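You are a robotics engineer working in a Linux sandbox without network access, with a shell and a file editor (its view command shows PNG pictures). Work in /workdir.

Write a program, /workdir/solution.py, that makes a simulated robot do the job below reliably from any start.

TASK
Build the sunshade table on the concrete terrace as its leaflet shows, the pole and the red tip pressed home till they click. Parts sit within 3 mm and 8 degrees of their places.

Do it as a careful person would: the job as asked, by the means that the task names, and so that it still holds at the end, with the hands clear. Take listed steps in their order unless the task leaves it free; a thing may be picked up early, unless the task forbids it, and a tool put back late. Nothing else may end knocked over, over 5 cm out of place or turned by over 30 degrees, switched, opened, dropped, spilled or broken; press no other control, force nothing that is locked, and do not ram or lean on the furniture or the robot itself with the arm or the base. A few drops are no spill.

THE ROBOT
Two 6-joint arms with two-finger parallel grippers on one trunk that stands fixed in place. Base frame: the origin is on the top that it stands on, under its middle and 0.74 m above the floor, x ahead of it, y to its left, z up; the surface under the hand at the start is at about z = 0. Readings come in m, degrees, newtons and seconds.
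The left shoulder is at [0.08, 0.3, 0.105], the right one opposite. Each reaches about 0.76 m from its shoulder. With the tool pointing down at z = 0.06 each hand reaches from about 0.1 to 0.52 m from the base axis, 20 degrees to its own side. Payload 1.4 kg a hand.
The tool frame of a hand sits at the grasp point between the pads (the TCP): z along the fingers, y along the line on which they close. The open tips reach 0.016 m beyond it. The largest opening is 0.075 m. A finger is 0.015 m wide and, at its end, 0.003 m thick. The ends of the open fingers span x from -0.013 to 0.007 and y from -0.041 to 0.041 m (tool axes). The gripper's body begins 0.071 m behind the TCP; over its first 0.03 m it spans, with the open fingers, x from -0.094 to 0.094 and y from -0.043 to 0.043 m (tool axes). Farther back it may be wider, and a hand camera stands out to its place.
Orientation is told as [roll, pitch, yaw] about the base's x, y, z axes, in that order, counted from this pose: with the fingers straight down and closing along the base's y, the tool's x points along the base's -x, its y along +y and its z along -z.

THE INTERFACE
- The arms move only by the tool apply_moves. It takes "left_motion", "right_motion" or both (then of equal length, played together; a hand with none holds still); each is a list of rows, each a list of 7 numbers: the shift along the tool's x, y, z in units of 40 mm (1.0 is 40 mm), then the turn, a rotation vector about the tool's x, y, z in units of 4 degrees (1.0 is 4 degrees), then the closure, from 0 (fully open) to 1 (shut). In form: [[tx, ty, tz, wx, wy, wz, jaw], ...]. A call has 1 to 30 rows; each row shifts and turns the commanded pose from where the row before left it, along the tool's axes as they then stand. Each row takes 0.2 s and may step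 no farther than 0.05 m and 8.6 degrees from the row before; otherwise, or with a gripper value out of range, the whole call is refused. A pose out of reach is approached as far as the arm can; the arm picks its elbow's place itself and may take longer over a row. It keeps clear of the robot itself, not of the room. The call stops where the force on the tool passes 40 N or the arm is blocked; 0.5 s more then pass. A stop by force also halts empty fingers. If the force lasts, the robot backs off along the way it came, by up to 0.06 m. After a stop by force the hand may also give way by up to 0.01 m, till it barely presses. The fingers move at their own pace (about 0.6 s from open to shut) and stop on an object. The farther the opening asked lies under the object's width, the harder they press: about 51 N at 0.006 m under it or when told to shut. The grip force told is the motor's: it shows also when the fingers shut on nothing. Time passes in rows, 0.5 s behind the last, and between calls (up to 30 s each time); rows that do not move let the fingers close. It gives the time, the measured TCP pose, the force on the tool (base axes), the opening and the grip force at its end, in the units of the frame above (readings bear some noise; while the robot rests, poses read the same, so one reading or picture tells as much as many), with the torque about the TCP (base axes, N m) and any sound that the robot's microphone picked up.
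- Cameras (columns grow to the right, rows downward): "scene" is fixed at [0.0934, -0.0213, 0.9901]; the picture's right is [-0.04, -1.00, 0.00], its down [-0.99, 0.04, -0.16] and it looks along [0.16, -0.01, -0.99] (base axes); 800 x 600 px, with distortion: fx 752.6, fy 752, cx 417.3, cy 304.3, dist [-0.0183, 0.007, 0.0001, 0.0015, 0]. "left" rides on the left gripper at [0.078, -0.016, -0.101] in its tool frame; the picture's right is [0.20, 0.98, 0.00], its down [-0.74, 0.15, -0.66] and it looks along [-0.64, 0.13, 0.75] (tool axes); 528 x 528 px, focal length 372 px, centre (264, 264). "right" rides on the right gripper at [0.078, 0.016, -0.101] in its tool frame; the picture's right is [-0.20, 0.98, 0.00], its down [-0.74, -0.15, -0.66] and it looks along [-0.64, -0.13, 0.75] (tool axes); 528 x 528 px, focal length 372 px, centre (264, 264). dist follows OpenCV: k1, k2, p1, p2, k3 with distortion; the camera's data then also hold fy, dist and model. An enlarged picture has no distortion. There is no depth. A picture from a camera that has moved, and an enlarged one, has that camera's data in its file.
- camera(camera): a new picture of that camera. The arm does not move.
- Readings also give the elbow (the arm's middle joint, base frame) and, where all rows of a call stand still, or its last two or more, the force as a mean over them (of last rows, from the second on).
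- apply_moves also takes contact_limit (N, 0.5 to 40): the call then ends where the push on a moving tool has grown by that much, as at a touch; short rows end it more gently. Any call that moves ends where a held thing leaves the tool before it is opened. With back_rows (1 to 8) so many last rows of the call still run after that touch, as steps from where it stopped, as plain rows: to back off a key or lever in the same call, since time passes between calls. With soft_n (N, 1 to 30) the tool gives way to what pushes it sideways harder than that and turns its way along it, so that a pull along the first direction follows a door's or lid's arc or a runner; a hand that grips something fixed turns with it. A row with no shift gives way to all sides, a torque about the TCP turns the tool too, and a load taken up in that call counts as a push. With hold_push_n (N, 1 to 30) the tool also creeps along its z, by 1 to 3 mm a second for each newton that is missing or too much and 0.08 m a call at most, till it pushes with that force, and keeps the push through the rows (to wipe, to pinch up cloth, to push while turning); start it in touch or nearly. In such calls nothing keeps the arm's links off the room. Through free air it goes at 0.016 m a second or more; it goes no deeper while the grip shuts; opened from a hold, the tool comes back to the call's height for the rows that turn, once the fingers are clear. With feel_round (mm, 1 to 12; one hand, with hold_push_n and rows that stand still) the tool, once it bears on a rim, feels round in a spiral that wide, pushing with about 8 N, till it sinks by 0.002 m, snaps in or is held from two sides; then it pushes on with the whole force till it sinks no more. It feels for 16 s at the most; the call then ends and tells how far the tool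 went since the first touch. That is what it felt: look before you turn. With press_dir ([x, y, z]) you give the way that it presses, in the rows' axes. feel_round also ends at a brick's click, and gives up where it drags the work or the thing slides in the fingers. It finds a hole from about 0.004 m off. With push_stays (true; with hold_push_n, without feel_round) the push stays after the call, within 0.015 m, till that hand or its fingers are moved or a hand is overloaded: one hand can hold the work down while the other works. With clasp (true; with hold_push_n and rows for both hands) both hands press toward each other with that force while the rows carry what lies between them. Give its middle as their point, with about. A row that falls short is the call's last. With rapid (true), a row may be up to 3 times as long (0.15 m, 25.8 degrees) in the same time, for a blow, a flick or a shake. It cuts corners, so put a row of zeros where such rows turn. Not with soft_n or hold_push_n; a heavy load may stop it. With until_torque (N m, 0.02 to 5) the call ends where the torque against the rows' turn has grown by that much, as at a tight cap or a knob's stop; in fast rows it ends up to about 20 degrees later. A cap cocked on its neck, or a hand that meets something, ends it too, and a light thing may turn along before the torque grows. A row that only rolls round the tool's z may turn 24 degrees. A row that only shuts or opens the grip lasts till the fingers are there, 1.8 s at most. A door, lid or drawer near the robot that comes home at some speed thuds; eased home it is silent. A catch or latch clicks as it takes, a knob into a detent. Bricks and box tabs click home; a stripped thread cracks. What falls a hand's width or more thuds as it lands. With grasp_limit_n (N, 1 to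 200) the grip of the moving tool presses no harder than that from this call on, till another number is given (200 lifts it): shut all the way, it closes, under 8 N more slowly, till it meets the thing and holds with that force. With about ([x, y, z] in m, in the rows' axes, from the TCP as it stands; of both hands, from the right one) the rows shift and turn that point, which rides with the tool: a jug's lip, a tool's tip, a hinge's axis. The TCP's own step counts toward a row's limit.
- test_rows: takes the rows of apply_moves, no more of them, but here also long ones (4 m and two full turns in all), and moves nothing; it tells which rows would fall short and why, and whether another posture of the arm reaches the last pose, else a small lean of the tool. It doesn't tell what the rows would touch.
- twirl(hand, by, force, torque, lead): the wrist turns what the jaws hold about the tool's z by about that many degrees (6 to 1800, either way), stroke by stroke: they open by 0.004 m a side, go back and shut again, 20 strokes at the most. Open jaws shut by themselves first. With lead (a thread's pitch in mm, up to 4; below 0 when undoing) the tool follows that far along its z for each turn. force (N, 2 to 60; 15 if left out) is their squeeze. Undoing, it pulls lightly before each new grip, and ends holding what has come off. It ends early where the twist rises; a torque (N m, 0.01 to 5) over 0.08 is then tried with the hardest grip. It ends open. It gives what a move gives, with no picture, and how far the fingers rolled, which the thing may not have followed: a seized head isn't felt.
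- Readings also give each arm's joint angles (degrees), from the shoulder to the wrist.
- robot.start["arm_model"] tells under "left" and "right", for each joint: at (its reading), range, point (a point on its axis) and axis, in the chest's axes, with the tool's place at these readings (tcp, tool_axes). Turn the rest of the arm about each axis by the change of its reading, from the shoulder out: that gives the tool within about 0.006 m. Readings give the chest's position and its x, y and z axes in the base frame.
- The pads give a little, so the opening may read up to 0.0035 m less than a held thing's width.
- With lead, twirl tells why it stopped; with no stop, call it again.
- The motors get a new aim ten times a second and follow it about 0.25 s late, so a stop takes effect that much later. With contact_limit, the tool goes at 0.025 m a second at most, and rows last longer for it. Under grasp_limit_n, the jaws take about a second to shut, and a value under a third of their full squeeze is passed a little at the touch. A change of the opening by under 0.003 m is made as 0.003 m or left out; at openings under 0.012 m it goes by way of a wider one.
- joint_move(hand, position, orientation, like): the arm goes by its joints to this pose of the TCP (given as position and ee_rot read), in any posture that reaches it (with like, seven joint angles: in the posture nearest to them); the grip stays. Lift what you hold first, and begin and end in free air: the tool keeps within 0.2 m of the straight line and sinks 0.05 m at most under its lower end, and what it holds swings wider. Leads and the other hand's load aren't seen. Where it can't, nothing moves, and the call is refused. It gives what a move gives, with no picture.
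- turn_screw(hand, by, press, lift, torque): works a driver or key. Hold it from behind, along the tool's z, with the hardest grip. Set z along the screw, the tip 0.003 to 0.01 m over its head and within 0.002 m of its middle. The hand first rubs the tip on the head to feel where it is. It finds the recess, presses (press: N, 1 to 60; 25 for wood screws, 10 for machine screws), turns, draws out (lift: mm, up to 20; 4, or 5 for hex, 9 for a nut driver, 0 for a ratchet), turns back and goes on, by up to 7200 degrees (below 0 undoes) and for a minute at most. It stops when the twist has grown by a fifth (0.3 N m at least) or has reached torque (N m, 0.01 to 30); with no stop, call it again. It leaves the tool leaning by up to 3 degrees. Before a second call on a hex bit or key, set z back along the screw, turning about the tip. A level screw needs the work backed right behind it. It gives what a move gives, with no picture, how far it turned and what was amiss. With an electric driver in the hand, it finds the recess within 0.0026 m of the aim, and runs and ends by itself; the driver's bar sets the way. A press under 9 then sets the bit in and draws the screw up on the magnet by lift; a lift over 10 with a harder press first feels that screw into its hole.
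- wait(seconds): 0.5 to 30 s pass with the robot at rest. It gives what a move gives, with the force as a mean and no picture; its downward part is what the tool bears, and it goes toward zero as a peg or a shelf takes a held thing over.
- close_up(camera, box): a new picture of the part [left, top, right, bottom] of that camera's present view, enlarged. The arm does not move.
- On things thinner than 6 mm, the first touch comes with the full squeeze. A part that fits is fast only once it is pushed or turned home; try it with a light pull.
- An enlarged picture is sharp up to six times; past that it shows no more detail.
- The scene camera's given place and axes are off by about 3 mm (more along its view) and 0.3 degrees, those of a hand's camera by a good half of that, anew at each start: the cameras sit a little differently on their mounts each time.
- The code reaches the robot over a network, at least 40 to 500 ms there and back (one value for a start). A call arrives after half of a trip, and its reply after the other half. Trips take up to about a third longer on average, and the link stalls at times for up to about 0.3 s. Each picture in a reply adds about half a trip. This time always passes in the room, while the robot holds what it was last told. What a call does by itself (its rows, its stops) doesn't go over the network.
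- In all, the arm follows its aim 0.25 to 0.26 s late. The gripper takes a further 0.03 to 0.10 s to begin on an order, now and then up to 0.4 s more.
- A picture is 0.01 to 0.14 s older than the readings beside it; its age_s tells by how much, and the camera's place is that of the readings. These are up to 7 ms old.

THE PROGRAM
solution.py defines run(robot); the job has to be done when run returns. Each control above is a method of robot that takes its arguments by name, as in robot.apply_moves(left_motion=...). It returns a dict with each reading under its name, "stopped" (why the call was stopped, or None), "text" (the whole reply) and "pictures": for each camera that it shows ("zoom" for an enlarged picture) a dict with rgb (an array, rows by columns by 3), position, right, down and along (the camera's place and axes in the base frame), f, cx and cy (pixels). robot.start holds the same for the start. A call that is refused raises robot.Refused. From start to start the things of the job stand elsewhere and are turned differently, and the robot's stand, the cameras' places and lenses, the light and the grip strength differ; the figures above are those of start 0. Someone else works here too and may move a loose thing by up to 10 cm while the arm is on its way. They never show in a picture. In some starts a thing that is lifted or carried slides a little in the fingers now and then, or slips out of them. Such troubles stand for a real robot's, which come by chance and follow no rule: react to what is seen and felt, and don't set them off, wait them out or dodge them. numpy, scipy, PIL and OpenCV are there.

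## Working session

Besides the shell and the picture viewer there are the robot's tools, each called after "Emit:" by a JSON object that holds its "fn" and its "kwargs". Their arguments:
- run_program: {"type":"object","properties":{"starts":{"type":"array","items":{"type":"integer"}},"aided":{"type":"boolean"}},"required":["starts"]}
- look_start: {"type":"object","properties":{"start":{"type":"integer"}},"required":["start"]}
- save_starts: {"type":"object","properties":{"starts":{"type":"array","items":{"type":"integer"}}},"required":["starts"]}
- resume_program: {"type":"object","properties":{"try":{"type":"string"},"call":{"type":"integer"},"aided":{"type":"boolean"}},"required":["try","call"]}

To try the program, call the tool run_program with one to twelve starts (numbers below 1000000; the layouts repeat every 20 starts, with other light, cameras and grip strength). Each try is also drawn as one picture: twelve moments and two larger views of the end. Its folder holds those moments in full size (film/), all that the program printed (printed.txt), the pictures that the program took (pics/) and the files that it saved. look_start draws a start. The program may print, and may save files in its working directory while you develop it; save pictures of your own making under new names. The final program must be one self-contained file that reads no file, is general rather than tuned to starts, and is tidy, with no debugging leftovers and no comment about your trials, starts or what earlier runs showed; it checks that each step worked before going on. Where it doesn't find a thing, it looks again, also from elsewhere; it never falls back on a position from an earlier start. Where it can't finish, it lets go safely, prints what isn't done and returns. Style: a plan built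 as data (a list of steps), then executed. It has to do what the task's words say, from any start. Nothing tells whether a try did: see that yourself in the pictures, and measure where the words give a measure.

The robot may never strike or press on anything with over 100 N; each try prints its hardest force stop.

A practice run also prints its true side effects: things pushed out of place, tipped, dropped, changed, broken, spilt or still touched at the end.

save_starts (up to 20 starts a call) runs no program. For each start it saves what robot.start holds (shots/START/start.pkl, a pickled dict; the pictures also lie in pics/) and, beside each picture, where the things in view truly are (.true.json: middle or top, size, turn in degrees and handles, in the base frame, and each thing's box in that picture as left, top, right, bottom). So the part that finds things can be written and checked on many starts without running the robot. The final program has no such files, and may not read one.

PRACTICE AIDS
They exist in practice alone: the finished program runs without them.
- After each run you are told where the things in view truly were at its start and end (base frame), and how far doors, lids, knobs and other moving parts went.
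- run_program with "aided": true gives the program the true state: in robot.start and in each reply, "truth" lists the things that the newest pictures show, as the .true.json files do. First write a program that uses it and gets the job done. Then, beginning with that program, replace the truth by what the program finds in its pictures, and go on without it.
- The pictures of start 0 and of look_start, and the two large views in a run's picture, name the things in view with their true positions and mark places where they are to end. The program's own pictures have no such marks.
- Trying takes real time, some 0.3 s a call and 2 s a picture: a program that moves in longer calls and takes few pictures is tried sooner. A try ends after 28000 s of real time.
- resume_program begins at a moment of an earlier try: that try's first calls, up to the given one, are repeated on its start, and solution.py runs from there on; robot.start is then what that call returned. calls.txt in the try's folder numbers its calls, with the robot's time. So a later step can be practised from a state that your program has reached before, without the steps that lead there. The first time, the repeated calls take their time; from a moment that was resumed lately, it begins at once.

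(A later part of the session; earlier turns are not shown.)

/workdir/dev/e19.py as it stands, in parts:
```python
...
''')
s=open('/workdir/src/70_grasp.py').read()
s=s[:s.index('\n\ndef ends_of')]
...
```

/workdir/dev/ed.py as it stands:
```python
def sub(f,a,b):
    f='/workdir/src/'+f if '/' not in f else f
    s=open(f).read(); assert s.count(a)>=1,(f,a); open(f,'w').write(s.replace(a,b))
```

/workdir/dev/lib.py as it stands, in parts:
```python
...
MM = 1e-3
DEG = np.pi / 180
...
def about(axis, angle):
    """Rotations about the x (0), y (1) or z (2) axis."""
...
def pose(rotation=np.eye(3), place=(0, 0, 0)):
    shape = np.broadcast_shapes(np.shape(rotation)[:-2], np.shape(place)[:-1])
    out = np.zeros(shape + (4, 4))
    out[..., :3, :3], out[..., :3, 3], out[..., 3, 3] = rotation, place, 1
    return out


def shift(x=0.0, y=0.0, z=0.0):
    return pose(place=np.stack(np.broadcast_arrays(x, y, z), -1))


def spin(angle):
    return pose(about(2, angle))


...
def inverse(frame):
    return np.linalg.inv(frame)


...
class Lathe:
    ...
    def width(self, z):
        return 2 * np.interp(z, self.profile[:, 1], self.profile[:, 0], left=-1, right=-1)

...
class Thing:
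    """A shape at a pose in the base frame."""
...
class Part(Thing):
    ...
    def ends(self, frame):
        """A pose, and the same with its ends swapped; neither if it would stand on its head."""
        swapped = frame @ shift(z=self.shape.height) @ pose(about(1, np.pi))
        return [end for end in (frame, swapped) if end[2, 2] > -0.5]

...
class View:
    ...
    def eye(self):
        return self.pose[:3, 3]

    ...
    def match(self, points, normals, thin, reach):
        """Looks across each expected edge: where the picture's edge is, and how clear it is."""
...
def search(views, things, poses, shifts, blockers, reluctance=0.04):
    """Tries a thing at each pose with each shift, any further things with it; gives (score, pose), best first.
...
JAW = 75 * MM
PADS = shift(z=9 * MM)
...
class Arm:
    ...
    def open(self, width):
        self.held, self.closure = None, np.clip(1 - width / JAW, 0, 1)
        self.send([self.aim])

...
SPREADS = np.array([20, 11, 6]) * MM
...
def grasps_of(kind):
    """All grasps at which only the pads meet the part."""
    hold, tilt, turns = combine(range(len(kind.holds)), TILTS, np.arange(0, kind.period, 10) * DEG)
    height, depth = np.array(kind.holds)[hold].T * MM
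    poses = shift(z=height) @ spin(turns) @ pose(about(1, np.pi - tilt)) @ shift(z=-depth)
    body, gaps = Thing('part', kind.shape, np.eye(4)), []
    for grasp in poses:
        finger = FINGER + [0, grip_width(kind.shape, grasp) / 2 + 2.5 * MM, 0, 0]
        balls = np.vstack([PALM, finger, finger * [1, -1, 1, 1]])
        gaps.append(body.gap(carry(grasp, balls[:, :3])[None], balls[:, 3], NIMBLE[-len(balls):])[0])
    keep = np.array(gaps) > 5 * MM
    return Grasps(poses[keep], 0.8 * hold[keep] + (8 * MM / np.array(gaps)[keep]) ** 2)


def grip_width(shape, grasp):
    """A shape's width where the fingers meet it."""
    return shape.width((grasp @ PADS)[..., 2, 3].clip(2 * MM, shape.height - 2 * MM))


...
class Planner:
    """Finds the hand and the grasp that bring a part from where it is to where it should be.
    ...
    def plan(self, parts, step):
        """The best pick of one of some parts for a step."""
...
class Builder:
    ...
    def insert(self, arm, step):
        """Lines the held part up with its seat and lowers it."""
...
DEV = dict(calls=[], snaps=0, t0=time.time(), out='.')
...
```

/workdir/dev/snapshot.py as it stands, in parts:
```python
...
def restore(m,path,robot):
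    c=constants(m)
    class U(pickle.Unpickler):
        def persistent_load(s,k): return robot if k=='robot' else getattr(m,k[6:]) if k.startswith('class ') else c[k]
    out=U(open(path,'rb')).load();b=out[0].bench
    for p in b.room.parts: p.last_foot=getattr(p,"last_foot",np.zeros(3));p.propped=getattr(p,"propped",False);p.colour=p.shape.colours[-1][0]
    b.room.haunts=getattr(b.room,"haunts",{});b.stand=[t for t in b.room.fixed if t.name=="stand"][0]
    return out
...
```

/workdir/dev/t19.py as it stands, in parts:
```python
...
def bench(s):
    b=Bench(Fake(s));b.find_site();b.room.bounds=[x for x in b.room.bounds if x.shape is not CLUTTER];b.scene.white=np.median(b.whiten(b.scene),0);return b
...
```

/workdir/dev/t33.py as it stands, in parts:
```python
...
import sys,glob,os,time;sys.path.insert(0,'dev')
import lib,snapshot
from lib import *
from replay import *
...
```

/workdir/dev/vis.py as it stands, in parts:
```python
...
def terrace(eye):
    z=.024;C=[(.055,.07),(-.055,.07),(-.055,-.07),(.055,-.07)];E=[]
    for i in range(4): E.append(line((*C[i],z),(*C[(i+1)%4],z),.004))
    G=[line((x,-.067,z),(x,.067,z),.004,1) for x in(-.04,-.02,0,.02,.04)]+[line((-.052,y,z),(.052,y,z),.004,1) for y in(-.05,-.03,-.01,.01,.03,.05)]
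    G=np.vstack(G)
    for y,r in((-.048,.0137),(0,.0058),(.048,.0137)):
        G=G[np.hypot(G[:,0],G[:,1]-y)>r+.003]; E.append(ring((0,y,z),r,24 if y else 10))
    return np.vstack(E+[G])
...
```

```bash
cd /workdir && export OMP_NUM_THREADS=1 OPENBLAS_NUM_THREADS=1 && (timeout 3000 python3 dev/t49.py runs/032_start{0,10,12,17,2,3,5,6} runs/028_start{60,69} runs/024_start3{5,7} runs/023_start31 > view/t49_a.txt 2>&1 &) ; (timeout 3000 python3 dev/t49.py runs/020_start{1,10,11,3,4,9} runs/021_start{1,12,14,15,17,18,19,2,5,6,8} runs/022_start{0,15,6} > view/t49_b.txt 2>&1 &) ; sleep 400; wc -l view/t49_?.txt; grep -h -E "triang|False|Trace|Error" view/t49_?.txt | cut -c1-220
```

```text
  145 view/t49_a.txt
  191 view/t49_b.txt
  336 total
032_start0 272 bamboo pole True err [ 0.8 -0.3 -1. ] tilt 1/0 | 0.65 triangulated [ 8.  -2.9 -7.9] tilt 0.6 0.88 0.36 0 0.65 1s
032_start12 1022 red tip False err [ 36.4 -49.4   0. ] tilt 90/91 | 0.00 triangulated [ 0.9  0.5 -6.4] tilt 108.9 0.00 0.25 0 0.00 1s
032_start2 380 bamboo pole True err [ 0.1 -0.2 -0.9] tilt 1/0 | 0.67 triangulated [ 0.2  0.7 -4.3] tilt 0.3 0.85 0.84 0 0.67 1s
032_start2 478 short blue  T err [ 0.7  0.5 -0. ] tilt 0/0 | propped 0.42 for 0.07 tilt 4.7 level 0 0.42 triangulated [-6.5 -8.1 13. ] tilt 0.4 0.96 0.63 0.0 2s
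032_start2 491 short blue  T err [ 0.9  0.6 -0.2] tilt 1/0 | propped 0.31 for 0.06 tilt 13.7 level 7 0.30 triangulated [-6.5 -7.9 12.7] tilt 0.8 0.92 0.50 0.0 2s
032_start2 504 short blue  T err [1.4 0.8 0.6] tilt 5/0 | propped 0.12 for 0.06 tilt 12.4 level 7 0.28 triangulated [-7.  -8.1 13.6] tilt 4.8 0.96 0.55 0.0 2s
032_start2 517 short blue  T err [0.8 0.5 0. ] tilt 0/0 | propped 0.23 for 0.10 tilt 17.6 level 7 0.32 triangulated [-6.5 -8.1 13. ] tilt 0.4 1.00 0.63 0.0 2s
032_start2 530 short blue  T err [ 0.9  0.6 -0.2] tilt 1/0 | propped 0.39 for 0.04 tilt 23.3 level -0 0.39 triangulated [-6.5 -7.9 12.7] tilt 0.9 0.98 0.50 0.0 2s
032_start2 544 short blue  T err [0.7 0.5 0.1] tilt 0/0 | propped 0.55 for 0.05 tilt 3.1 level 7 0.55 triangulated [-6.5 -8.1 13. ] tilt 0.3 0.99 0.64 0.0 2s
032_start2 558 short blue  T err [0.6 0.4 0.1] tilt 0/0 | propped 0.50 for 0.05 tilt 24.1 level 0 0.50 triangulated [-6.4 -7.9 13. ] tilt 0.3 0.94 0.69 0.0 2s
032_start6 290 bamboo pole True err [  0.7 -14.8  11.9] tilt 70/90 | propped 0.59 for 0.42 tilt 47.8 level 7 0.48 triangulated [ -6.4  -6.7 -11.2] tilt 66.7 0.63 0.59 0 propped 0.59 for 0.42 tilt 47.8 level 7 0.48 4s
032_start6 329 bamboo pole T err [4.  2.8 4.5] tilt 82/90 | propped 0.52 for 0.46 tilt 51.2 level 7 0.67 triangulated [ 2.8  6.7 11.4] tilt 81.7 0.80 0.38 -4.605908742381329 3s
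032_start6 348 bamboo pole T err [ 0.3 -0.1  0.4] tilt 90/90 | 0.64 triangulated [ 4.2  9.9 12.3] tilt 90.0 0.90 0.72 0.0 2s
024_start35 278 bamboo pole True err [ 0.6  0.8 -0.8] tilt 0/0 | 0.61 triangulated [10.5  1.6 -2. ] tilt 4.4 0.79 0.48 0 0.61 2s
024_start35 954 red tip False err [59.6  8.8 -0. ] tilt 90/90 | 0.07 triangulated [  5.2  16.5 -13.3] tilt 105.1 0.00 0.29 0 0.07 1s
024_start37 278 bamboo pole True err [ 2.1  0.1 -1. ] tilt 0/0 | 0.62 triangulated [-0.2 -0.8 -5.6] tilt 0.2 0.84 0.79 0 0.62 1s
024_start37 792 red tip False err [-75.5  42.6  -0. ] tilt 90/91 | 0.20 triangulated [  7.4  15.7 -17.9] tilt 93.6 0.00 0.00 0 0.20 1s
023_start31 86 stool False err [ 41.  -61.5  -0.5] tilt 2/0 | 0.25 triangulated [ 2.  -7.9 -8.5] tilt 3.9 0.29 0.54 0 0.25 2s
023_start31 315 bamboo pole True err [119.1 -34.5 -41.7] tilt 77/5 | propped 0.62 for -0.87 tilt 77.1 level 22 0.62 triangulated [ 5.1 -8.3 27. ] tilt 112.5 0.24 0.38 0 propped 0.62 for -0.87 tilt 77.1 level 22 0.62 3s
020_start1 242 bamboo pole True err [ 1.2  0.1 -0.7] tilt 0/0 | 0.66 triangulated [ 4.2  1.4 -3.6] tilt 1.1 0.89 0.68 0 0.66 1s
021_start1 253 bamboo pole True err [ 1.1  0.1 -0.7] tilt 0/0 | 0.66 triangulated [11.2  4.6 -4.2] tilt 0.5 0.84 0.64 0 0.66 1s
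021_start15 280 bamboo pole True err [-0.6  0.4 -0.7] tilt 0/0 | 0.69 triangulated [10. -2. -2.] tilt 4.7 0.81 0.62 0 0.69 1s
021_start17 359 bamboo pole True err [ 1.1  0.7 -0.9] tilt 0/0 | 0.63 triangulated [ 0.7  0.4 -4.1] tilt 0.4 0.85 0.82 0 0.63 1s
021_start18 225 bamboo pole True err [ 3.4  0.2 -0.8] tilt 1/0 | 0.56 triangulated [ 9.4 -4.  -6.9] tilt 0.9 0.84 0.69 0 0.56 1s
021_start2 249 bamboo pole True err [ 1.8 -1.  -1.1] tilt 0/0 | 0.63 triangulated [ 0.5  0.3 -3.9] tilt 0.3 0.83 0.89 0 0.63 2s
021_start6 753 bamboo pole False err [-18.6  27.7  59.7] tilt 1/90 | 0.33 triangulated [-33.2  18.9  15.8] tilt 28.2 0.26 0.31 -3.7313032525154997 0.33 1s
022_start0 283 bamboo pole True err [ 2.5 -0.2 -0.9] tilt 0/0 | 0.60 triangulated [ 3.6  3.7 -5.7] tilt 0.7 0.84 0.63 0 0.60 1s
022_start15 383 bamboo pole True err [-29.6 -48.6   0. ] tilt 90/90 | propped 0.58 for 0.62 tilt 90.6 level 0 0.62 triangulated [  9.8  13.8 -20.6] tilt 84.8 0.00 1.00 0 propped 0.58 for 0.62 tilt 90.6 level 0 0.62 4s
022_start15 405 bamboo pole True err [-19.7 -40.2   0. ] tilt 90/90 | propped 0.16 for 0.48 tilt 71.9 level -0 0.48 triangulated [ 9.  20.2 24.8] tilt 119.6 0.50 0.44 0 propped 0.16 for 0.48 tilt 71.9 level -0 0.48 3s
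022_start15 426 bamboo pole False err [-18.9 -33.1   0. ] tilt 90/90 | propped 0.43 for 0.43 tilt 87.5 level 0 0.43 triangulated [ -2.   36.2 -52.3] tilt 64.7 0.75 0.37 0 propped 0.43 for 0.43 tilt 87.5 level 0 0.43 3s
```

```bash
cd /workdir && export OMP_NUM_THREADS=1 OPENBLAS_NUM_THREADS=1 && (LIB=lib_old timeout 3000 python3 dev/t49.py runs/032_start{0,10,12,17,2,3,5,6} runs/028_start{60,69} runs/024_start3{5,7} runs/023_start31 > view/t49_c.txt 2>&1 &) ; LIB=lib_old timeout 3000 python3 dev/t49.py runs/020_start{1,10,11,3,4,9} runs/021_start{1,12,14,15,17,18,19,2,5,6,8} runs/022_start{0,15,6} > view/t49_d.txt 2>&1 ; sleep 5; python3 - <<'E'
import re,numpy as np
def rd(fs):
    o={}
    for f in fs:
        for l in open(f):
            w=l.split();m=re.search(r'(True|False|T) err \[(.*?)\] tilt (\S+)',l)
            if m:o[w[0],w[1]]=(l[:90].strip(),m[1],np.array(m[2].split(),float))
    return o
n=rd(['view/t49_a.txt','view/t49_b.txt']);o=rd(['view/t49_c.txt','view/t49_d.txt'])
print(len(n),len(o))
for k in n:
    if k in o and (n[k][1]!=o[k][1] or abs(n[k][2]-o[k][2]).max()>0.7): print('N',n[k][0],'\n O',o[k][0])
E
```

```text
336 336
N 032_start10 158 stool True err [ 1.6 -1.4  0.9] tilt 2/0 | propped 0.90 for 0.23 tilt 1.8 
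 O 032_start10 158 stool False err [  1.6 -25.5  -0.6] tilt 1/0 | propped 0.30 for 0.23 tilt
N 032_start2 478 short blue  T err [ 0.7  0.5 -0. ] tilt 0/0 | propped 0.42 for 0.07 tilt 4. 
 O 032_start2 478 short blue  False err [  3.    2.  -13.1] tilt 1/0 | propped 0.48 for 0.31
N 032_start2 491 short blue  T err [ 0.9  0.6 -0.2] tilt 1/0 | propped 0.31 for 0.06 tilt 13 
 O 032_start2 491 short blue  False err [  2.9   1.7 -13.1] tilt 1/0 | propped 0.59 for 0.30
N 032_start2 504 short blue  T err [1.4 0.8 0.6] tilt 5/0 | propped 0.12 for 0.06 tilt 12.4 
 O 032_start2 504 short blue  False err [  3.2   2.  -13. ] tilt 1/0 | propped 0.58 for 0.28
N 032_start2 517 short blue  T err [0.8 0.5 0. ] tilt 0/0 | propped 0.23 for 0.10 tilt 17.6 
 O 032_start2 517 short blue  False err [  3.1   1.8 -13. ] tilt 1/0 | propped 0.44 for 0.32
N 032_start2 530 short blue  T err [ 0.9  0.6 -0.2] tilt 1/0 | propped 0.39 for 0.04 tilt 23 
 O 032_start2 530 short blue  False err [  2.3   2.  -13.4] tilt 1/0 | propped 0.52 for 0.32
N 032_start2 544 short blue  T err [0.7 0.5 0.1] tilt 0/0 | propped 0.55 for 0.05 tilt 3.1 l 
 O 032_start2 544 short blue  False err [  4.1   2.2 -13.1] tilt 2/0 | propped 0.56 for 0.29
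N 032_start2 558 short blue  T err [0.6 0.4 0.1] tilt 0/0 | propped 0.50 for 0.05 tilt 24.1 
 O 032_start2 558 short blue  False err [  3.3   2.3 -13. ] tilt 1/0 | propped 0.59 for 0.27
N 032_start6 329 bamboo pole T err [4.  2.8 4.5] tilt 82/90 | propped 0.52 for 0.46 tilt 51. 
 O 032_start6 329 bamboo pole True err [ -0.3 -14.9  11.5] tilt 71/90 | propped 0.67 for 0.46
N 032_start6 348 bamboo pole T err [ 0.3 -0.1  0.4] tilt 90/90 | 0.64 triangulated [ 4.2  9. 
 O 032_start6 348 bamboo pole True err [ -0.2 -13.5  11.3] tilt 72/90 | 0.64 0s
N 032_start6 371 bamboo pole True err [ 1.2 -0.   0.8] tilt 90/90 | propped 0.91 for 0.59 ti 
 O 032_start6 371 bamboo pole True err [  0.2 -13.2  11.1] tilt 72/90 | propped 0.61 for 0.59
N 023_start31 315 bamboo pole True err [119.1 -34.5 -41.7] tilt 77/5 | propped 0.62 for -0.8 
 O 023_start31 315 bamboo pole False err [122.8 -43.7 -73.9] tilt 91/5 | propped 0.26 for -0.
N 022_start15 426 bamboo pole False err [-18.9 -33.1   0. ] tilt 90/90 | propped 0.43 for 0. 
 O 022_start15 426 bamboo pole True err [  1.2 -13.5   8.3] tilt 83/90 | propped 0.77 for 0.4
```

```bash
cd /workdir && sed -i 's/^import lib,snapshot$/import importlib,snapshot;lib=importlib.import_module(os.environ.get("LIB","lib"))/; s/^from lib import \*$/globals().update({k:v for k,v in vars(lib).items() if not k.startswith("__")})/' dev/t33.py && head -8 dev/t33.py && export OMP_NUM_THREADS=1 OPENBLAS_NUM_THREADS=1 && R="runs/032_start0 runs/032_start10 runs/032_start12 runs/032_start17 runs/032_start2 runs/032_start3 runs/032_start5 runs/032_start6 runs/028_start60 runs/028_start69 runs/024_start35 runs/024_start37 runs/023_start31 runs/020_start1 runs/020_start11 runs/020_start4 runs/020_start9 runs/021_start14 runs/021_start15 runs/021_start18 runs/021_start19 runs/021_start8"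 && (LIB=lib_old timeout 550 python3 dev/t33.py $R > view/t33_old.txt 2>&1 &) ; R="runs/032_start0 runs/032_start10 runs/032_start12 runs/032_start17 runs/032_start2 runs/032_start3 runs/032_start5 runs/032_start6 runs/028_start60 runs/028_start69 runs/024_start35 runs/024_start37 runs/023_start31 runs/020_start1 runs/020_start11 runs/020_start4 runs/020_start9 runs/021_start14 runs/021_start15 runs/021_start18 runs/021_start19 runs/021_start8"; timeout 550 python3 dev/t33.py $R > view/t33_new.txt 2>&1; wc -l view/t33_*; head -30 view/t33_new.txt | cut -c1-200
```

```text
"""survey on snapshots: close-ups are the recorded ones that cover the point, else cut from the whole picture"""
import sys,glob,os,time;sys.path.insert(0,'dev')
import importlib,snapshot;lib=importlib.import_module(os.environ.get("LIB","lib"))
globals().update({k:v for k,v in vars(lib).items() if not k.startswith("__")})
from replay import *
DEV['out']='view'
if not os.environ.get('SNAP'): lib.snap=lambda *a:None
def job(run,f,rp):
  481 view/t33_new.txt
  353 view/t33_old.txt
  834 total
== runs/032_start0 76
[77] terrace [-0.  0.  0.] -0.0 deg 1.00 490
[77]   support large canopy 0.95 0.97 224
[77]   at large canopy [  50.  -164.9   27.1] tilt 0.2 
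[77]   support small canopy 0.98 0.99 147
[77]   at small canopy [ -89.3 -309.5   17.4] tilt 7.1 
[77]   support round table top 0.99 0.99 100
[77]   at round table top [ 50.  150.   15.3] tilt 0.3 
[77]   support stool 0.91 0.72 91
[77]   at stool [-82.9 -46.   24.5] tilt 0.4 
[77]   propped 0.66 for 0.68 tilt 74.4 level 0
[77]   support stool 0.68 0.88 128
[77]   at stool [  -3.4 -329.5   13.1] tilt 85.9 
[77]   support short blue sleeve 1.00 0.84 69
[77]   at short blue sleeve [-88.9  30.   21. ] tilt 0.2 
[77]   support long pink sleeve 1.00 0.82 69
[77]   at long pink sleeve [-73.9  95.   31. ] tilt 0.1 
[77]   support red tip 0.77 0.73 60
[77]   at red tip [-89.5 242.5  13. ] tilt 89.4 
[77]   support bamboo pole 0.81 0.78 202
[77]   at bamboo pole [ 55.4 242.3  83.4] tilt 0.2 
15 s
== runs/032_start10 79
[80] terrace [0. 0. 0.] 0.0 deg 1.00 490
[80]   support large canopy 0.91 0.98 224
[80]   at large canopy [  49.8 -164.7   27.8] tilt 0.2 
[80]   support small canopy 0.98 1.00 148
[80]   at small canopy [ -91.3 -301.3   21.3] tilt 7.0 
[80]   support round table top 0.97 0.99 91
[80]   at round table top [ 50.  150.1  15.2] tilt 0.5 
```

```bash
cd /workdir && sleep 60; cat > dev/cmp33.py <<'E'
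import re,numpy as np,sys
def rd(f):
    o={};k=None
    for l in open(f):
        if l.startswith('=='): k=l.split()[1]+':'+l.split()[2];o[k]=dict(p=[],t=None,x=[])
        elif re.match(r'\d+ s',l): o[k]['t']=l.strip()
        elif ' at ' in l:
            m=re.search(r' at (.*?) \[(.*?)\] tilt (\S+)(.*)',l)
            if m:o[k]['p'].append((m[1],np.array(m[2].split(),float),float(m[3]),m[4]))
            else:o[k]['x'].append(l.strip())
        elif 'Error' in l or 'not found' in l or 'missing' in l: o[k]['x'].append(l.strip())
    return o
n,o=rd('view/t33_new.txt'),rd('view/t33_old.txt')
for k in n:
    if k not in o: print(k,'no old');continue
    print(k,n[k]['t'],o[k]['t'],len(n[k]['p']),len(o[k]['p']),n[k]['x'],o[k]['x'])
    for a in n[k]['p']:
        c=[b for b in o[k]['p'] if b[0]==a[0] and abs(a[1]-b[1]).max()<1.5 and abs(abs(a[2]-90)-abs(b[2]-90))<3]
        if not c: print('   N',a,'\n   O',[b for b in o[k]['p'] if b[0]==a[0]])
E
python3 dev/cmp33.py; tail -5 view/t33_old.txt
```

```text
runs/032_start0:76 15 s 16 s 9 9 [] []
runs/032_start10:79 14 s 14 s 9 9 [] []
runs/032_start12:63 12 s 15 s 9 9 [] []
runs/032_start17:69 21 s 22 s 7 7 [] []
runs/032_start2:83 17 s 19 s 9 9 [] []
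runs/032_start3:64 14 s 12 s 9 9 [] []
runs/032_start5:65 14 s 14 s 9 9 [] []
runs/032_start6:76 14 s 14 s 9 9 [] []
runs/028_start60:68 15 s 15 s 9 9 [] []
runs/028_start69:69 18 s 14 s 9 9 [] []
runs/024_start35:78 16 s 15 s 9 9 [] []
runs/024_start37:66 17 s 18 s 9 9 [] []
   N ('large canopy', array([  49.8, -165.3,   27.6]), 0.2, ' ') 
   O [('large canopy', array([  48.8, -166.4,   29.8]), 0.1, ' ')]
runs/023_start31:60 14 s 15 s 9 9 [] []
runs/020_start1:69 12 s 12 s 9 9 [] []
   N ('large canopy', array([  49.3, -164.4,   28.8]), 0.1, ' ') 
   O [('large canopy', array([  50.1, -165. ,   26.8]), 0.2, ' ')]
runs/020_start11:71 14 s 14 s 9 9 [] []
runs/020_start4:71 13 s 13 s 8 8 [] []
runs/020_start9:67 15 s 14 s 9 9 [] []
runs/021_start14:75 13 s 13 s 9 9 [] []
runs/021_start15:67 15 s 16 s 9 9 [] []
runs/021_start18:77 14 s 14 s 9 9 [] []
runs/021_start19:66 15 s 16 s 9 9 [] []
   N ('small canopy', array([ -11.8, -296.2,   21.5]), 0.3, ' ') 
   O [('small canopy', array([ -10.4, -296.1,   18.8]), 0.4, ' ')]
runs/021_start8:71 15 s 14 s 9 9 [] []
[72]   support red tip 0.96 0.75 95
[72]   at red tip [-22.7 196.4  13. ] tilt 89.4 err [ 0.4  0.4 -0. ] true tilt 90
[72]   support bamboo pole 0.88 0.97 199
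[72]   at bamboo pole [ 54.9 242.1  83.5] tilt 0.1 err [ 0.   0.1 -0.5] true tilt 0
14 s
```

```bash
cd /workdir && export OMP_NUM_THREADS=1 OPENBLAS_NUM_THREADS=1 && (timeout 570 python3 dev/t20.py 0 1 2 3 4 5 6 7 8 9 > view/t20_a.txt 2>&1 &); timeout 570 python3 dev/t20.py 10 11 12 13 14 15 16 17 18 19 > view/t20_b.txt 2>&1; sleep 3; cat view/t20_a.txt view/t20_b.txt
```

```text
0 l 1 t8 | /r 8 t4 VIA /r 4 t26 | l 4 t15 L20 | r 6 t52 d22 | l 5 t45 d22 | r 2 t30 d0 | r 1 t30 d0 | r 1 t23 d0 | /l 18 t38 VIA^ l 4 t23 L44 29s
1 l 1 t8 | /l 11 t4 VIA /l 5 t41 | l 5 t23 L46 | l 6 t52 d22 | l 5 t45 d22 | r 2 t30 d0 | r 1 t30 d0 | r 1 t23 d0 | /l 23 t30 L129 29s
2 l 1 t8 | r 0 t8 | l 5 t22 L40 | l 6 t45 d32 | l 5 t45 d22 | r 3 t45 d-0 | r 1 t23 d-0 | r 1 t23 d-0 | /r 27 t18 VIA /r 17 t38 VIA^ r 2 t15 L20 45s
3 /l 7 t4 VIA /l 2 t34 | r 1 t8 | l 4 t15 L20 | l 6 t52 d22 | l 6 t30 d32 | l 2 t23 d0 | r 1 t30 d0 | r 1 t23 d0 | /l 24 t0 VIA /l 18 t38 VIA^ l 4 t23 L44 46s
4 r 1 t15 | r 1 t8 | l 5 t22 L42 | l 6 t52 d22 | l 5 t45 d22 | l 2 t30 d0 | r 1 t30 d0 | r 1 t23 d0 | /l 24 t0 VIA /l 19 t38 L112 36s
5 /r 8 t11 VIA /r 2 t34 | /r 5 t28 | l 5 t22 L39 | r 6 t45 d32 | l 5 t45 d22 | r 2 t30 d0 | r 1 t30 d0 | r 1 t23 d0 | /r 27 t23 VIA /r 19 t38 VIA^ l 4 t23 L44 54s
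6 r 1 t7 | r 1 t8 | l 3 t15 L20 | r 7 t45 d32 | r 5 t30 d32 | l 3 t23 d0 | l 1 t23 d0 | r 1 t23 d0 | /l 29 t10 VIA /l 22 t30 L123 40s
7 r 1 t8 | r 1 t0 | l 3 t15 L20 | r 7 t45 d32 | l 5 t30 d32 | r 2 t30 d0 | l 1 t23 d0 | r 1 t23 d0 | /l 25 t12 VIA /l 18 t38 L108 45s
8 l 1 t8 | r 1 t15 | l 3 t15 L20 | l 7 t23 d60 | l 5 t45 d22 | l 2 t30 d0 | l 1 t30 d0 | r 1 t30 d0 | /l 29 t0 VIA /l 17 t38 VIA^ l 2 t15 L20 44s
9 r 1 t15 | /r 9 t11 VIA /r 3 t26 | l 5 t22 L46 | r 6 t45 d32 | l 5 t45 d22 | l 2 t30 d-0 | r 1 t30 d-0 | r 1 t23 d-0 | /r 24 t8 VIA /r 18 t38 VIA^ r 4 t23 L43 46s
10 r 1 t8 | r 1 t30 | r 5 t22 L38 | r 6 t45 d32 | r 5 t45 d22 | r 2 t23 d-0 | r 1 t23 d-0 | r 1 t23 d-0 | /r 32 t38 VIA /r 22 t30 L124 48s
11 r 1 t15 | /l 7 t4 VIA /l 2 t34 | l 4 t15 L20 | r 6 t52 d22 | l 5 t45 d22 | l 2 t30 d-0 | r 1 t30 d-0 | l 1 t23 d-0 | /l 33 t18 VIA /l 19 t38 VIA^ l 4 t23 L44 48s
12 r 1 t8 | r 1 t8 | l 8 t30 L71 | /l 6 t30 d0 | l 5 t45 d22 | l 2 t38 d0 | r 1 t23 d0 | r 1 t23 d0 | /r 23 t30 L124 25s
13 r 1 t8 | r 0 t8 | l 8 t30 L71 | l 6 t45 d32 | l 5 t45 d22 | r 2 t30 d-0 | r 1 t23 d-0 | r 1 t23 d-0 | /l 23 t30 L126 23s
14 r 1 t8 | r 1 t8 | l 8 t30 L71 | r 6 t52 d22 | l 5 t45 d22 | r 2 t38 d-0 | r 1 t23 d-0 | r 1 t23 d-0 | /l 27 t0 VIA /l 21 t38 VIA^ r 6 t30 L60 41s
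15 r 1 t15 | /l 11 t4 VIA /l 5 t41 | l 5 t22 L42 | l 6 t52 d22 | l 5 t45 d22 | l 2 t30 d-0 | r 1 t30 d-0 | r 1 t23 d-0 | /l 24 t0 VIA /l 18 t38 VIA^ r 4 t23 L43 45s
16 l 1 t15 | r 1 t8 | l 4 t15 L20 | r 6 t52 d22 | l 5 t45 d22 | l 2 t23 d0 | r 1 t30 d0 | r 1 t23 d0 | /l 24 t0 VIA /l 19 t38 L108 37s
17 /r 11 t19 VIA /l 3 t41 | r 0 t8 | l 5 t22 L41 | r 6 t52 d22 | l 5 t45 d22 | r 2 t30 d-0 | r 1 t23 d-0 | r 3 t30 d-0 | /r 46 t22 care0.1 VIA /l 19 t38 L110 206s
18 r 1 t8 | /r 6 t41 | l 8 t30 L71 | l 6 t52 d22 | l 5 t45 d22 | r 2 t30 d0 | r 1 t23 d0 | r 1 t23 d0 | /r 25 t30 L124 25s
```

```bash
cd /workdir && sleep 30; tail -1 view/t20_b.txt; cat dev/endview.py; cat runs/032_start5/printed.txt | head -30; grep -n -E "TROUBLE|plan|at red|DROP|drop" runs/032_start5/log.txt | tail -30 | cut -c1-170; ls runs/032_start5/state | tail -12
```

```text
18 r 1 t8 | /r 6 t41 | l 8 t30 L71 | l 6 t52 d22 | l 5 t45 d22 | r 2 t30 d0 | r 1 t23 d0 | r 1 t23 d0 | /r 25 t30 L124 25s
"""endview.py RUN:NAME ...: crops of the last pictures round a thing's true place"""
import sys,pickle,cv2,numpy as np;sys.path.insert(0,'dev')
from replay import *
tiles=[]
for arg in sys.argv[1:]:
    run,name=arg.split(':');st,calls=load('runs/'+run)
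    tr=[t for c in calls for t in (c[2].get('truth') or []) if name in t['name']][-1];print(run,tr['centre'],tr.get('tilt'))
    P=np.array(tr['centre']);best=[]
    for i,(n,k,r) in list(enumerate(calls))[-160:]:
        for cam,p in r['pictures'].items():
            if n=='apply_moves': continue
            R=np.array([p['right'],p['down'],p['along']]);l=R@(P-p['position']);u=l[:2]/l[2]*p['f']+[p['cx'],p['cy']];s=p['f']/l[2]
            if l[2]>0 and 60<u[0]<2*p['cx']+400 and 60<u[1]:
                im=cv2.imdecode(p['rgb'],1)
                if u[0]<im.shape[1]-60 and u[1]<im.shape[0]-60: best.append((s,k.get('camera'),i,im[...,::-1],u))
    seen=set()
    for s,cam,i,im,u in sorted(best,key=lambda b:-b[0]):
        if (cam=='scene') in seen: continue
        seen.add(cam=='scene');k=380/(.17*s)
        t=cv2.warpAffine(im.copy(),np.array([[k,0,190-u[0]*k],[0,k,190-u[1]*k]]),(380,380));cv2.putText(t,'%s %d'%(run[4:],i),(3,14),0,.5,(0,255,0));tiles.append(t)
while len(tiles)%4: tiles.append(tiles[0]*0)
cv2.imwrite('view/a.png',np.vstack([np.hstack(tiles[i:i+4]) for i in range(0,len(tiles),4)]))
stool into the left well: let go on purpose
large canopy onto the pole: let go on purpose
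small canopy onto the pole: let go on purpose
red tip onto the pole: let go on purpose
red tip onto the pole: no grasp reaches the red tip
red tip onto the pole: no grasp reaches the red tip
red tip onto the pole: no grasp reaches the red tip
red tip onto the pole: no grasp reaches the red tip
red tip onto the pole: no grasp reaches the red tip
red tip onto the pole: no grasp reaches the red tip
red tip onto the pole: no grasp reaches the red tip
Not done: red tip onto the pole
323:[922 587s]   at red tip [-64.  -50.9  13. ] tilt 89.5 err [-0.1  0.1 -0. ] true tilt 90
324:[922 589s] plan red tip None inf
325:[922 636s] plan red tip None inf
326:[922 703s] plan red tip None inf
327:[922 829s] TROUBLE no grasp reaches the red tip
335:[929 832s]   at red tip [-64.  -50.9  12.9] tilt 89.5 err [-0.1  0.2 -0.1] true tilt 90
336:[929 833s] plan red tip None inf
337:[929 866s] plan red tip None inf
338:[929 943s] plan red tip None inf
339:[929 1071s] TROUBLE no grasp reaches the red tip
347:[936 1075s]   at red tip [-64.  -50.9  13. ] tilt 89.5 err [-0.1  0.2 -0. ] true tilt 90
348:[936 1077s] plan red tip None inf
349:[936 1115s] plan red tip None inf
350:[936 1189s] plan red tip None inf
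351:[936 1326s] TROUBLE no grasp reaches the red tip
359:[943 1329s]   at red tip [-64.  -50.9  12.9] tilt 89.5 err [-0.1  0.2 -0.1] true tilt 90
360:[943 1331s] plan red tip None inf
361:[943 1370s] plan red tip None inf
362:[943 1435s] plan red tip None inf
363:[943 1560s] TROUBLE no grasp reaches the red tip
371:[950 1563s]   at red tip [-64.  -50.9  13. ] tilt 89.4 err [-0.1  0.2 -0. ] true tilt 90
372:[950 1564s] plan red tip None inf
373:[950 1601s] plan red tip None inf
374:[950 1667s] plan red tip None inf
375:[950 1795s] TROUBLE no grasp reaches the red tip
383:[957 1797s]   at red tip [-64.  -50.9  13. ] tilt 89.6 err [-0.1  0.1 -0. ] true tilt 90
384:[957 1799s] plan red tip None inf
385:[957 1832s] plan red tip None inf
386:[957 1887s] plan red tip None inf
387:[957 2043s] TROUBLE no grasp reaches the red tip
0858_in_fingers.pkl
0860_in_fingers.pkl
0887_before_grip.pkl
0900_in_fingers.pkl
0902_insert.pkl
0908_attempt.pkl
0917_attempt.pkl
0924_attempt.pkl
0931_attempt.pkl
0938_attempt.pkl
0945_attempt.pkl
0952_attempt.pkl
```

```bash
cd /workdir && cat src/60_setup.py; cat dev/drop2.py
```

```text
# ---------------------------------------------------------------- getting ready

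class Bench:
    """The robot at its work place: finds the site, and calibrates cameras and arms on the terrace."""

    def __init__(self, robot):
        self.robot = robot
        self.arms = [Arm(robot, hand) for hand in HANDS]
        self.room = Room(self.arms)
        self.terrace, self.board, self.stand = Thing('terrace', TERRACE), Thing('board', BOARD), Thing('stand', STAND)
        self.leaflet = Thing('leaflet', LEAFLET_ROOM)
        picture = robot.start['pictures']['scene']
        self.scene = View(picture, camera_reading(picture))
        self.rests = {}
        self.room.parts = [Part(step.kind) for step in PLAN]

    def look(self, point=None, span=None):
        """A picture from the scene camera, enlarged round a point if one is given."""
        view = View(photograph(self.robot, 'scene', self.scene, point, span), self.scene.pose, self.scene.white)
        if point is None:
            self.scene = view
        return view

    def find_site(self):
        """Finds board, terrace and leaflet in the last scene picture; tells whether it shows them."""
        view, pair = self.scene, [self.terrace, self.board]
        bodies = [arm.body() for arm in self.arms]
        rough = search([view], pair, shift(0.3) @ spin(np.arange(-75, 76, 3) * DEG),
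                       lattice(6 * MM, (0.18, 0.24, 0)), [])[0][1]
        self.terrace.pose = self.board.pose = search([view], pair, rough @ spin(np.arange(-2, 3) * DEG),
                                                     lattice(1.5 * MM, (8 * MM, 8 * MM, 0)), bodies)[0][1]
        fit([view], pair, [play(pair, self.board.pose, (10, 10, 0), (0, 0, 3)), play([view], view.pose, 4, 0.3)],
            pair + bodies)
        site = self.stand.pose = self.board.pose
        leaning = site @ shift(0.175) @ spin(np.arange(-8, 9) * DEG) @ pose(about(1, -LEAFLET_SLOPE))
        self.leaflet.pose = search([view], [Thing('leaflet', LEAFLET)], leaning,
                                   lattice(3 * MM, (0.04, 0.16, 0), site[:3, :3]), bodies)[0][1]
        self.room.fixed = [self.terrace, self.board, self.stand, self.leaflet, Thing('table', TABLE, np.eye(4)),
                           Thing('poolside', POOLSIDE, site), Thing('other leaflet', OTHER_LEAFLET, site)]
        self.room.fixed += [Thing('peg', PEG, site @ shift(*np.array(at) * MM)) for at in PEGS]
        self.room.bounds = [Thing('boom', BOOM, np.eye(4)), Thing('wall', WALL, site)]
        self.room.bounds += [Thing('foot', ARM_FOOT, pose(place=arm.chain.foot * [1, 0.9, 0])) for arm in self.arms]
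        self.room.bounds.append(Thing('clutter', CLUTTER, np.eye(4)))
        self.room.haunts = {part: Thing('pole', POLE_ROOM, self.held_by_board(POLE))
                            for part in self.room.parts if part.kind is POLE}
        return support([view], self.board, pair + bodies)[0] > 0.5

    def choose_rests(self):
        """Three postures for each arm: each hides little of the table, least of all what those before hide."""
        spots = np.transpose(combine(np.arange(0.12, 0.6, 0.03), np.arange(-0.42, 0.43, 0.03), 0.02))
        spots = np.vstack([spots, *(carry(self.held_by_board(k), k.shape.skin[::25]) for k in (POLE, TABLE_TOP))])
        spots = spots[self.scene.shows(spots, [])]
        for arm in self.arms:
            side = np.sign(arm.chain.foot[1])
            choices = side * np.arange(0, 141, 10), (-42, -20, 5, 30), (55, 80, 105, 125), (30, 80), 0, 0
            q = np.transpose(combine(*choices)) * DEG
            q = q[arm.chain.usable(q) & (self.room.gap(arm, q, partner=[]) > 35 * MM)]
            wrists = arm.frames(q)[3][:, :3, 3]
            bother = 1.5 * abs(side * q[:, 0] - 40 * DEG) + 4 * norm(wrists - arm.chain.foot - 0.2 * EZ)
            hidden = np.array([arm.body(angles).hides(self.scene.eye, spots) for angles in q])
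            weight, self.rests[arm] = np.exp(-norm(spots - self.terrace.middle) / 0.3), []
            for _ in range(3):
                best = np.argmin(hidden @ weight + bother)
                self.rests[arm].append(q[best])
                weight = weight * np.where(hidden[best], 8, 0.8)

    def rest(self, *arms, choice=0, margin=18 * MM):
        for arm in arms or self.arms:
            self.room.travel(arm, self.rests[arm][choice], margin)

    def whiten(self, view):
        """The colour cast of a view's camera, from the board."""
        spots = np.transpose(combine(np.arange(-100, 121, 20) * MM, np.arange(-290, 291, 20) * MM, 6 * MM))
        spots = carry(self.board.pose, spots)
        x, y = view.pixels(spots[view.shows(spots, self.room.blockers())]).astype(int).T
        return view.rgb[y, x] / BOARD_COLOUR

    def calibrate(self, arm):
        """Looks at the terrace from many sides and fits the arm's errors to what it sees; tells whether it could."""
        pair, tried, casts = [self.terrace, self.board], [], []
        before, arm.sightings = self.terrace.pose, []
        for count in range(16):
            known = len(arm.sightings)
            margin = (22 if known > 1 else 45 - count) * MM
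            q, cameras = self.room.outlooks(arm, self.terrace.middle, (0.2, 0.4) if known > 1 else (0.27, 0.33), margin)
            steep = unit(cameras[:, :3, 3] - self.terrace.middle)[:, 2]
            q, steep = q[steep > 0.5], steep[steep > 0.5]
            if not len(q):
                continue
            if known:
                merit = norm((q[:, None] - np.array(tried)) * [1.5, 1, 1, 1, 1, 0.7]).min(1)
            else:
                merit = steep - norm(q[:, 4:]) + self.room.random.normal(0, 0.1 * count, len(q))
            tried.append(q[merit.argmax()])
            try:
                self.room.travel(arm, tried[-1], margin)
            except Trouble:
                continue
            view, blockers = arm.look(), self.room.blockers()
            span = (40, 20, 15)[known] * MM if known < 3 else 10 * MM
            swings = self.terrace.pose @ spin(np.arange(-6, 7, 2) * DEG * (1 if known < 2 else 0.3))
            shifts = lattice(span / 14, (span, span, span / 5), view.pose[:3, :3])
            view.pose = self.terrace.pose @ inverse(search([view], pair, swings, shifts, blockers)[0][1]) @ view.pose
            fit([view], [self.terrace], [play([view], self.terrace.pose, 10, 3)], blockers, (6, 4, 3))
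            covariance = fit([view], pair, [play([view], self.terrace.pose, 10, 3)], blockers, (5, 3, 2, 2))
            edges, _, seen = support([view], self.terrace, blockers)
            off = inverse(self.terrace.pose) @ arm.tool @ arm.mount @ inverse(view.pose) @ self.terrace.pose  #D
            log('cal', arm.hand, arm.q / DEG, 'edges %.2f %d' % (edges, seen), 'pred', off[:3, 3] / MM, turn_of(off[:3, :3]) / DEG)  #D
            if edges > 0.65 and seen > 150:
                arm.calibrate(view.pose, self.terrace.pose, covariance)
                casts.append(self.whiten(view))
            else:  #D
                snap('cal', [view], pair, blockers)  #D
            if len(arm.sightings) == 9:
                break
        self.rest(arm)
        self.follow_terrace()
        if len(arm.sightings) < 5 or norm((self.terrace.pose - before)[:2, 3]) > 2 * MM:
            return False
        arm.white = np.median(np.vstack(casts), 0)
        log('errors', arm.errors[:3] / MM, arm.errors[3:12] / DEG, arm.errors[12:15] / MM, arm.errors[15:18] / DEG, arm.errors[18], arm.white)  #D
        return True

    def set_up(self):
        """Finds the site, first roughly and then with the arms out of the way, and calibrates the arms."""
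        self.look()
        self.find_site()
        self.choose_rests()
        self.rest(margin=40 * MM)
        self.look()
        if not self.find_site():
            raise Trouble('the terrace is not to be seen')
        self.scene.white = np.median(self.whiten(self.scene), 0)
        snap('site', [self.scene], [self.terrace, self.board, Thing('l', LEAFLET, self.leaflet.pose)], self.room.blockers())  #D
        for choice in range(3):
            self.rest(choice=choice, margin=40 * MM)
            if self.follow_terrace():
                break
        self.board.pose = self.terrace.pose
        self.rest(margin=40 * MM)
        for arm in self.arms:
            if not any(self.calibrate(arm) for _ in range(3)):
                raise Trouble('the %s camera does not make out the terrace' % arm.hand)
        self.room.bounds = [bound for bound in self.room.bounds if bound.shape is not CLUTTER]

    def prepare(self):
        """Lifts the hands off the table and sets up, in up to three goes."""
        for arm in self.arms:
            arm.send(arm.straight(shift(z=65 * MM) @ arm.aim @ pose(about(1, -15 * DEG))))
        for _ in range(2):
            with suppress(Trouble):
                return self.set_up()
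        self.set_up()

    def held_by_board(self, kind):
        return self.board.pose @ shift(*np.array(kind.holder) * MM)

    def built(self):
        return [part for part in self.room.parts if part.seat is not None]

    def ground(self, point):
        """The height of the surface under a point."""
        for slab in self.terrace, self.board:
            x, y, _ = carry(inverse(slab.pose), point[None])[0]
            if slab.shape.low[0] < x < slab.shape.high[0] and slab.shape.low[1] < y < slab.shape.high[1]:
                return slab.shape.high[2]
        return 0.0

    def follow_terrace(self):
        """Finds the terrace anew, with all that is built on it: where it was, or round there in the whole picture."""
        terrace, before = self.terrace, self.terrace.pose
        blockers = [b for b in self.room.blockers() if b is not terrace]
        if self.scene.shows(carry(before, terrace.shape.fixed_edges[:, :3]), blockers).mean() < 0.3:
            return False
        for wide in False, True:
            if wide:
                terrace.pose = search([self.look()], [terrace], before @ spin(np.arange(-40, 41, 2) * DEG),
                                      lattice(3 * MM, (0.12, 0.12, 0)), blockers)[0][1]
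            view = self.look(terrace.middle, 0.19)
            terrace.pose = search([view], [terrace], terrace.pose @ spin(np.arange(-3, 4) * DEG),
                                  lattice(1 * MM, (8 * MM, 8 * MM, 0)), blockers)[0][1]
            fit([view], [terrace], [play([terrace], terrace.pose, (3, 3, 0), (0, 0, 2))], blockers)
            edges, _, seen = support([view], terrace, blockers)
            log('terrace', (inverse(before) @ terrace.pose)[:3, 3] / MM, '%.1f deg %.2f %d' % (heading((inverse(before) @ terrace.pose)[:, 0]) / DEG, edges, seen))  #D
            if edges > 0.5 and seen > 60:
                for part in self.built():
                    part.pose = terrace.pose @ part.seat
                return True
            snap('terrace', [view], [terrace], blockers)  #D
        terrace.pose = before
        return False


# practice only: lets some parts go once, somewhere on their way to the seat, to exercise the recovery
_insert = Builder.insert
def _dropping_insert(self, arm, step):
    done = DEV.setdefault('dropped', set())
    rng = DEV.setdefault('rng', np.random.default_rng(int(abs(self.bench.terrace.pose[0, 3]) * 1e7)))
    if step.name in done: return _insert(self, arm, step)
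    done.add(step.name)
    if rng.random() > (0.25 if step.kind is STOOL else 0.5): return _insert(self, arm, step)
    frame = self.planner.release(arm, step)
    hover = (POLE_TOP if step.on_pole else DECK) + HOVER
    self.bench.rest(self.room.other(arm))
    route = self.room.route(arm, arm.solve(shift(z=hover - frame[2, 3]) @ frame @ inverse(arm.in_hand)), 18 * MM)
    lengths = np.r_[0, np.cumsum(norm(np.diff(route, axis=0) * LEVER))]
    at = rng.uniform(0.1, 0.9) * lengths[-1]
    q = np.array([np.interp(at, lengths, j) for j in np.transpose(route)])
    arm.follow([r for r, l in zip(route, lengths) if l < at] + [q])
    log('DROP', arm.held.name, (inverse(self.bench.terrace.pose) @ arm.held.pose)[:3, 3] / MM)
    arm.closure = np.clip(1 - (arm.width + 8 * MM) / JAW, 0, 1)
    with suppress(Trouble): arm.send([arm.aim] * 4)
    arm.closure = 1.0
    with suppress(Trouble): arm.send([arm.aim])
    raise Trouble('let go on purpose')
Builder.insert = _dropping_insert
```

```bash
cd /workdir && python3 - <<'E'
import sys;sys.path.insert(0,'dev')
from ed import sub
sub('70_grasp.py','''    """All grasps at which only the pads meet the part."""
''','''    """All grasps at which only the pads meet the part; a short one that may lie can also be taken by its ends."""
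''')
sub('70_grasp.py','''    body, gaps = Thing('part', kind.shape, np.eye(4)), []
''','''    if max(kind.leans) and kind.shape.height < JAW - SPREADS[0]:
        by_ends = shift(z=kind.shape.height / 2) @ pose(about(0, np.array([-90, 90]) * DEG)) @ shift(z=-11 * MM)
        poses, hold = np.vstack([poses, by_ends]), np.r_[hold, 15, 15]
    body, gaps = Thing('part', kind.shape, np.eye(4)), []
''')
sub('70_grasp.py','''    return shape.width((grasp @ PADS)[..., 2, 3].clip(2 * MM, shape.height - 2 * MM))
''','''    across = shape.width((grasp @ PADS)[..., 2, 3].clip(2 * MM, shape.height - 2 * MM))
    return np.where(abs(grasp[..., 2, 1]) > 0.7, shape.height, across)
''')
E
python3 build.py lib; cat > dev/t51.py <<'E'
"""planning for a part against the terrace"""
import sys,time;sys.path.insert(0,'dev')
import lib,snapshot
from lib import *
DEV['out']='view'
b,(step,)=snapshot.restore(lib,'runs/032_start5/state/0924_attempt.pkl',None)
b.planner=Planner(b.bench)
for p,g in b.planner.grasps.items(): print(p.name,len(g.poses),g.cost[-3:],abs(g.poses[-3:,2,1]).round())
for a in b.room.arms: a.q=b.bench.rests[a][0]
p=b.room.parts[-1]
for x,y,yaw in (-64,-51,90),(-62.2,20,-90),(62.2,20,90),(10,77.2,0),(10,-77.2,180):
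    p.pose=b.bench.terrace.pose@shift(x*MM,y*MM,13*MM)@spin(yaw*DEG)@pose(about(1,90*DEG))@shift(z=-10.5*MM)
    t=time.time()
    try:
        pk=b.planner.plan([p],step);print(x,y,pk.arm.hand,pk.cost,b.planner.care,(inverse(pk.part_pose)@pk.tool)[2,1],pk.spread,'%.0fs'%(time.time()-t),flush=True)
    except Trouble as e: print(x,y,e,flush=True)
E
timeout 560 python3 dev/t51.py 2>&1 | cut -c1-160
```

```text
lib 2389 lines
stool 129 [ 3.1 12.6 12.6] [0. 1. 1.]
stool 129 [ 3.1 12.6 12.6] [0. 1. 1.]
bamboo pole 75 [1.3 1.7 2.3] [0. 0. 0.]
short blue sleeve 146 [ 3.2 12.3 12.3] [0. 1. 1.]
round table top 144 [2.7 2.7 2.7] [0. 0. 0.]
long pink sleeve 146 [ 3.2 12.3 12.3] [0. 1. 1.]
large canopy 184 [1.3 1.3 1.3] [0. 0. 0.]
small canopy 192 [3. 3. 3.] [0. 0. 0.]
red tip 242 [ 3.5 12.3 12.3] [0. 1. 1.]
[0] plan red tip None inf
[0] plan red tip None inf
[0]   via [190.1 -43.5   7. ] [0.9 0.3 0. ] right 90.0, onward 63.0
[0]   via [193.1 -47.9   7. ] [0.7 0.8 0. ] right 64.5, onward 42.2
[0]   via [197.8 -50.3   7. ] [0.2 1.  0. ] right 56.1, onward 33.7
[0]   via [193.1 -32.1   7. ] [ 0.7 -0.8  0. ] right 50.7, onward 27.5
[0]   via [ 277.8 -109.7   13. ] [ 0.2 -1.   0. ] right 49.2, onward 26.8
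[0]   via [193.1  52.1   7. ] [0.7 0.8 0. ] right 49.1, onward 26.8
[0]   via [ 377.8 -109.7   13. ] [ 0.2 -1.   0. ] right 49.0, onward 26.7
[0]   via [ 373.1 -112.1   13. ] [ 0.7 -0.8  0. ] right 49.0, onward 26.7
-64 -51 right 49.02335463346921 0.5 -0.9999999999999999 0.02 109s
[0] plan red tip None inf
[0] plan red tip None inf
[0] plan red tip None inf
-62.2 20 no grasp reaches the red tip
[0] plan red tip None inf
[0] plan red tip None inf
[0] plan red tip None inf
62.2 20 no grasp reaches the red tip
```

```bash
cd /workdir && pgrep -af python | head; sed -n 15,45p src/70_grasp.py; cmp solution.py dev/final_b.py && echo "solution.py is the proven fallback"; tail -2 view/t20_b.txt
```

```text
def grasps_of(kind):
    """All grasps at which only the pads meet the part; a short one that may lie can also be taken by its ends."""
    hold, tilt, turns = combine(range(len(kind.holds)), TILTS, np.arange(0, kind.period, 10) * DEG)
    height, depth = np.array(kind.holds)[hold].T * MM
    poses = shift(z=height) @ spin(turns) @ pose(about(1, np.pi - tilt)) @ shift(z=-depth)
    if max(kind.leans) and kind.shape.height < JAW - SPREADS[0]:
        by_ends = shift(z=kind.shape.height / 2) @ pose(about(0, np.array([-90, 90]) * DEG)) @ shift(z=-11 * MM)
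        poses, hold = np.vstack([poses, by_ends]), np.r_[hold, 15, 15]
    body, gaps = Thing('part', kind.shape, np.eye(4)), []
    for grasp in poses:
        finger = FINGER + [0, grip_width(kind.shape, grasp) / 2 + 2.5 * MM, 0, 0]
        balls = np.vstack([PALM, finger, finger * [1, -1, 1, 1]])
        gaps.append(body.gap(carry(grasp, balls[:, :3])[None], balls[:, 3], NIMBLE[-len(balls):])[0])
    keep = np.array(gaps) > 5 * MM
    return Grasps(poses[keep], 0.8 * hold[keep] + (8 * MM / np.array(gaps)[keep]) ** 2)


def grip_width(shape, grasp):
    """A shape's width where the fingers meet it."""
    across = shape.width((grasp @ PADS)[..., 2, 3].clip(2 * MM, shape.height - 2 * MM))
    return np.where(abs(grasp[..., 2, 1]) > 0.7, shape.height, across)


def leverage(arm, q):
    """The lever on the soft wrist joints of a push straight down."""
    frames = arm.frames(q)
    return norm(frames[-1][..., :2, 3] - frames[2][..., :2, 3])


solution.py is the proven fallback
17 /r 11 t19 VIA /l 3 t41 | r 0 t8 | l 5 t22 L41 | r 6 t52 d22 | l 5 t45 d22 | r 2 t30 d-0 | r 1 t23 d-0 | r 3 t30 d-0 | /r 46 t22 care0.1 VIA /l 19 t38 L110 206s
18 r 1 t8 | /r 6 t41 | l 8 t30 L71 | l 6 t52 d22 | l 5 t45 d22 | r 2 t30 d0 | r 1 t23 d0 | r 1 t23 d0 | /r 25 t30 L124 25s
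```

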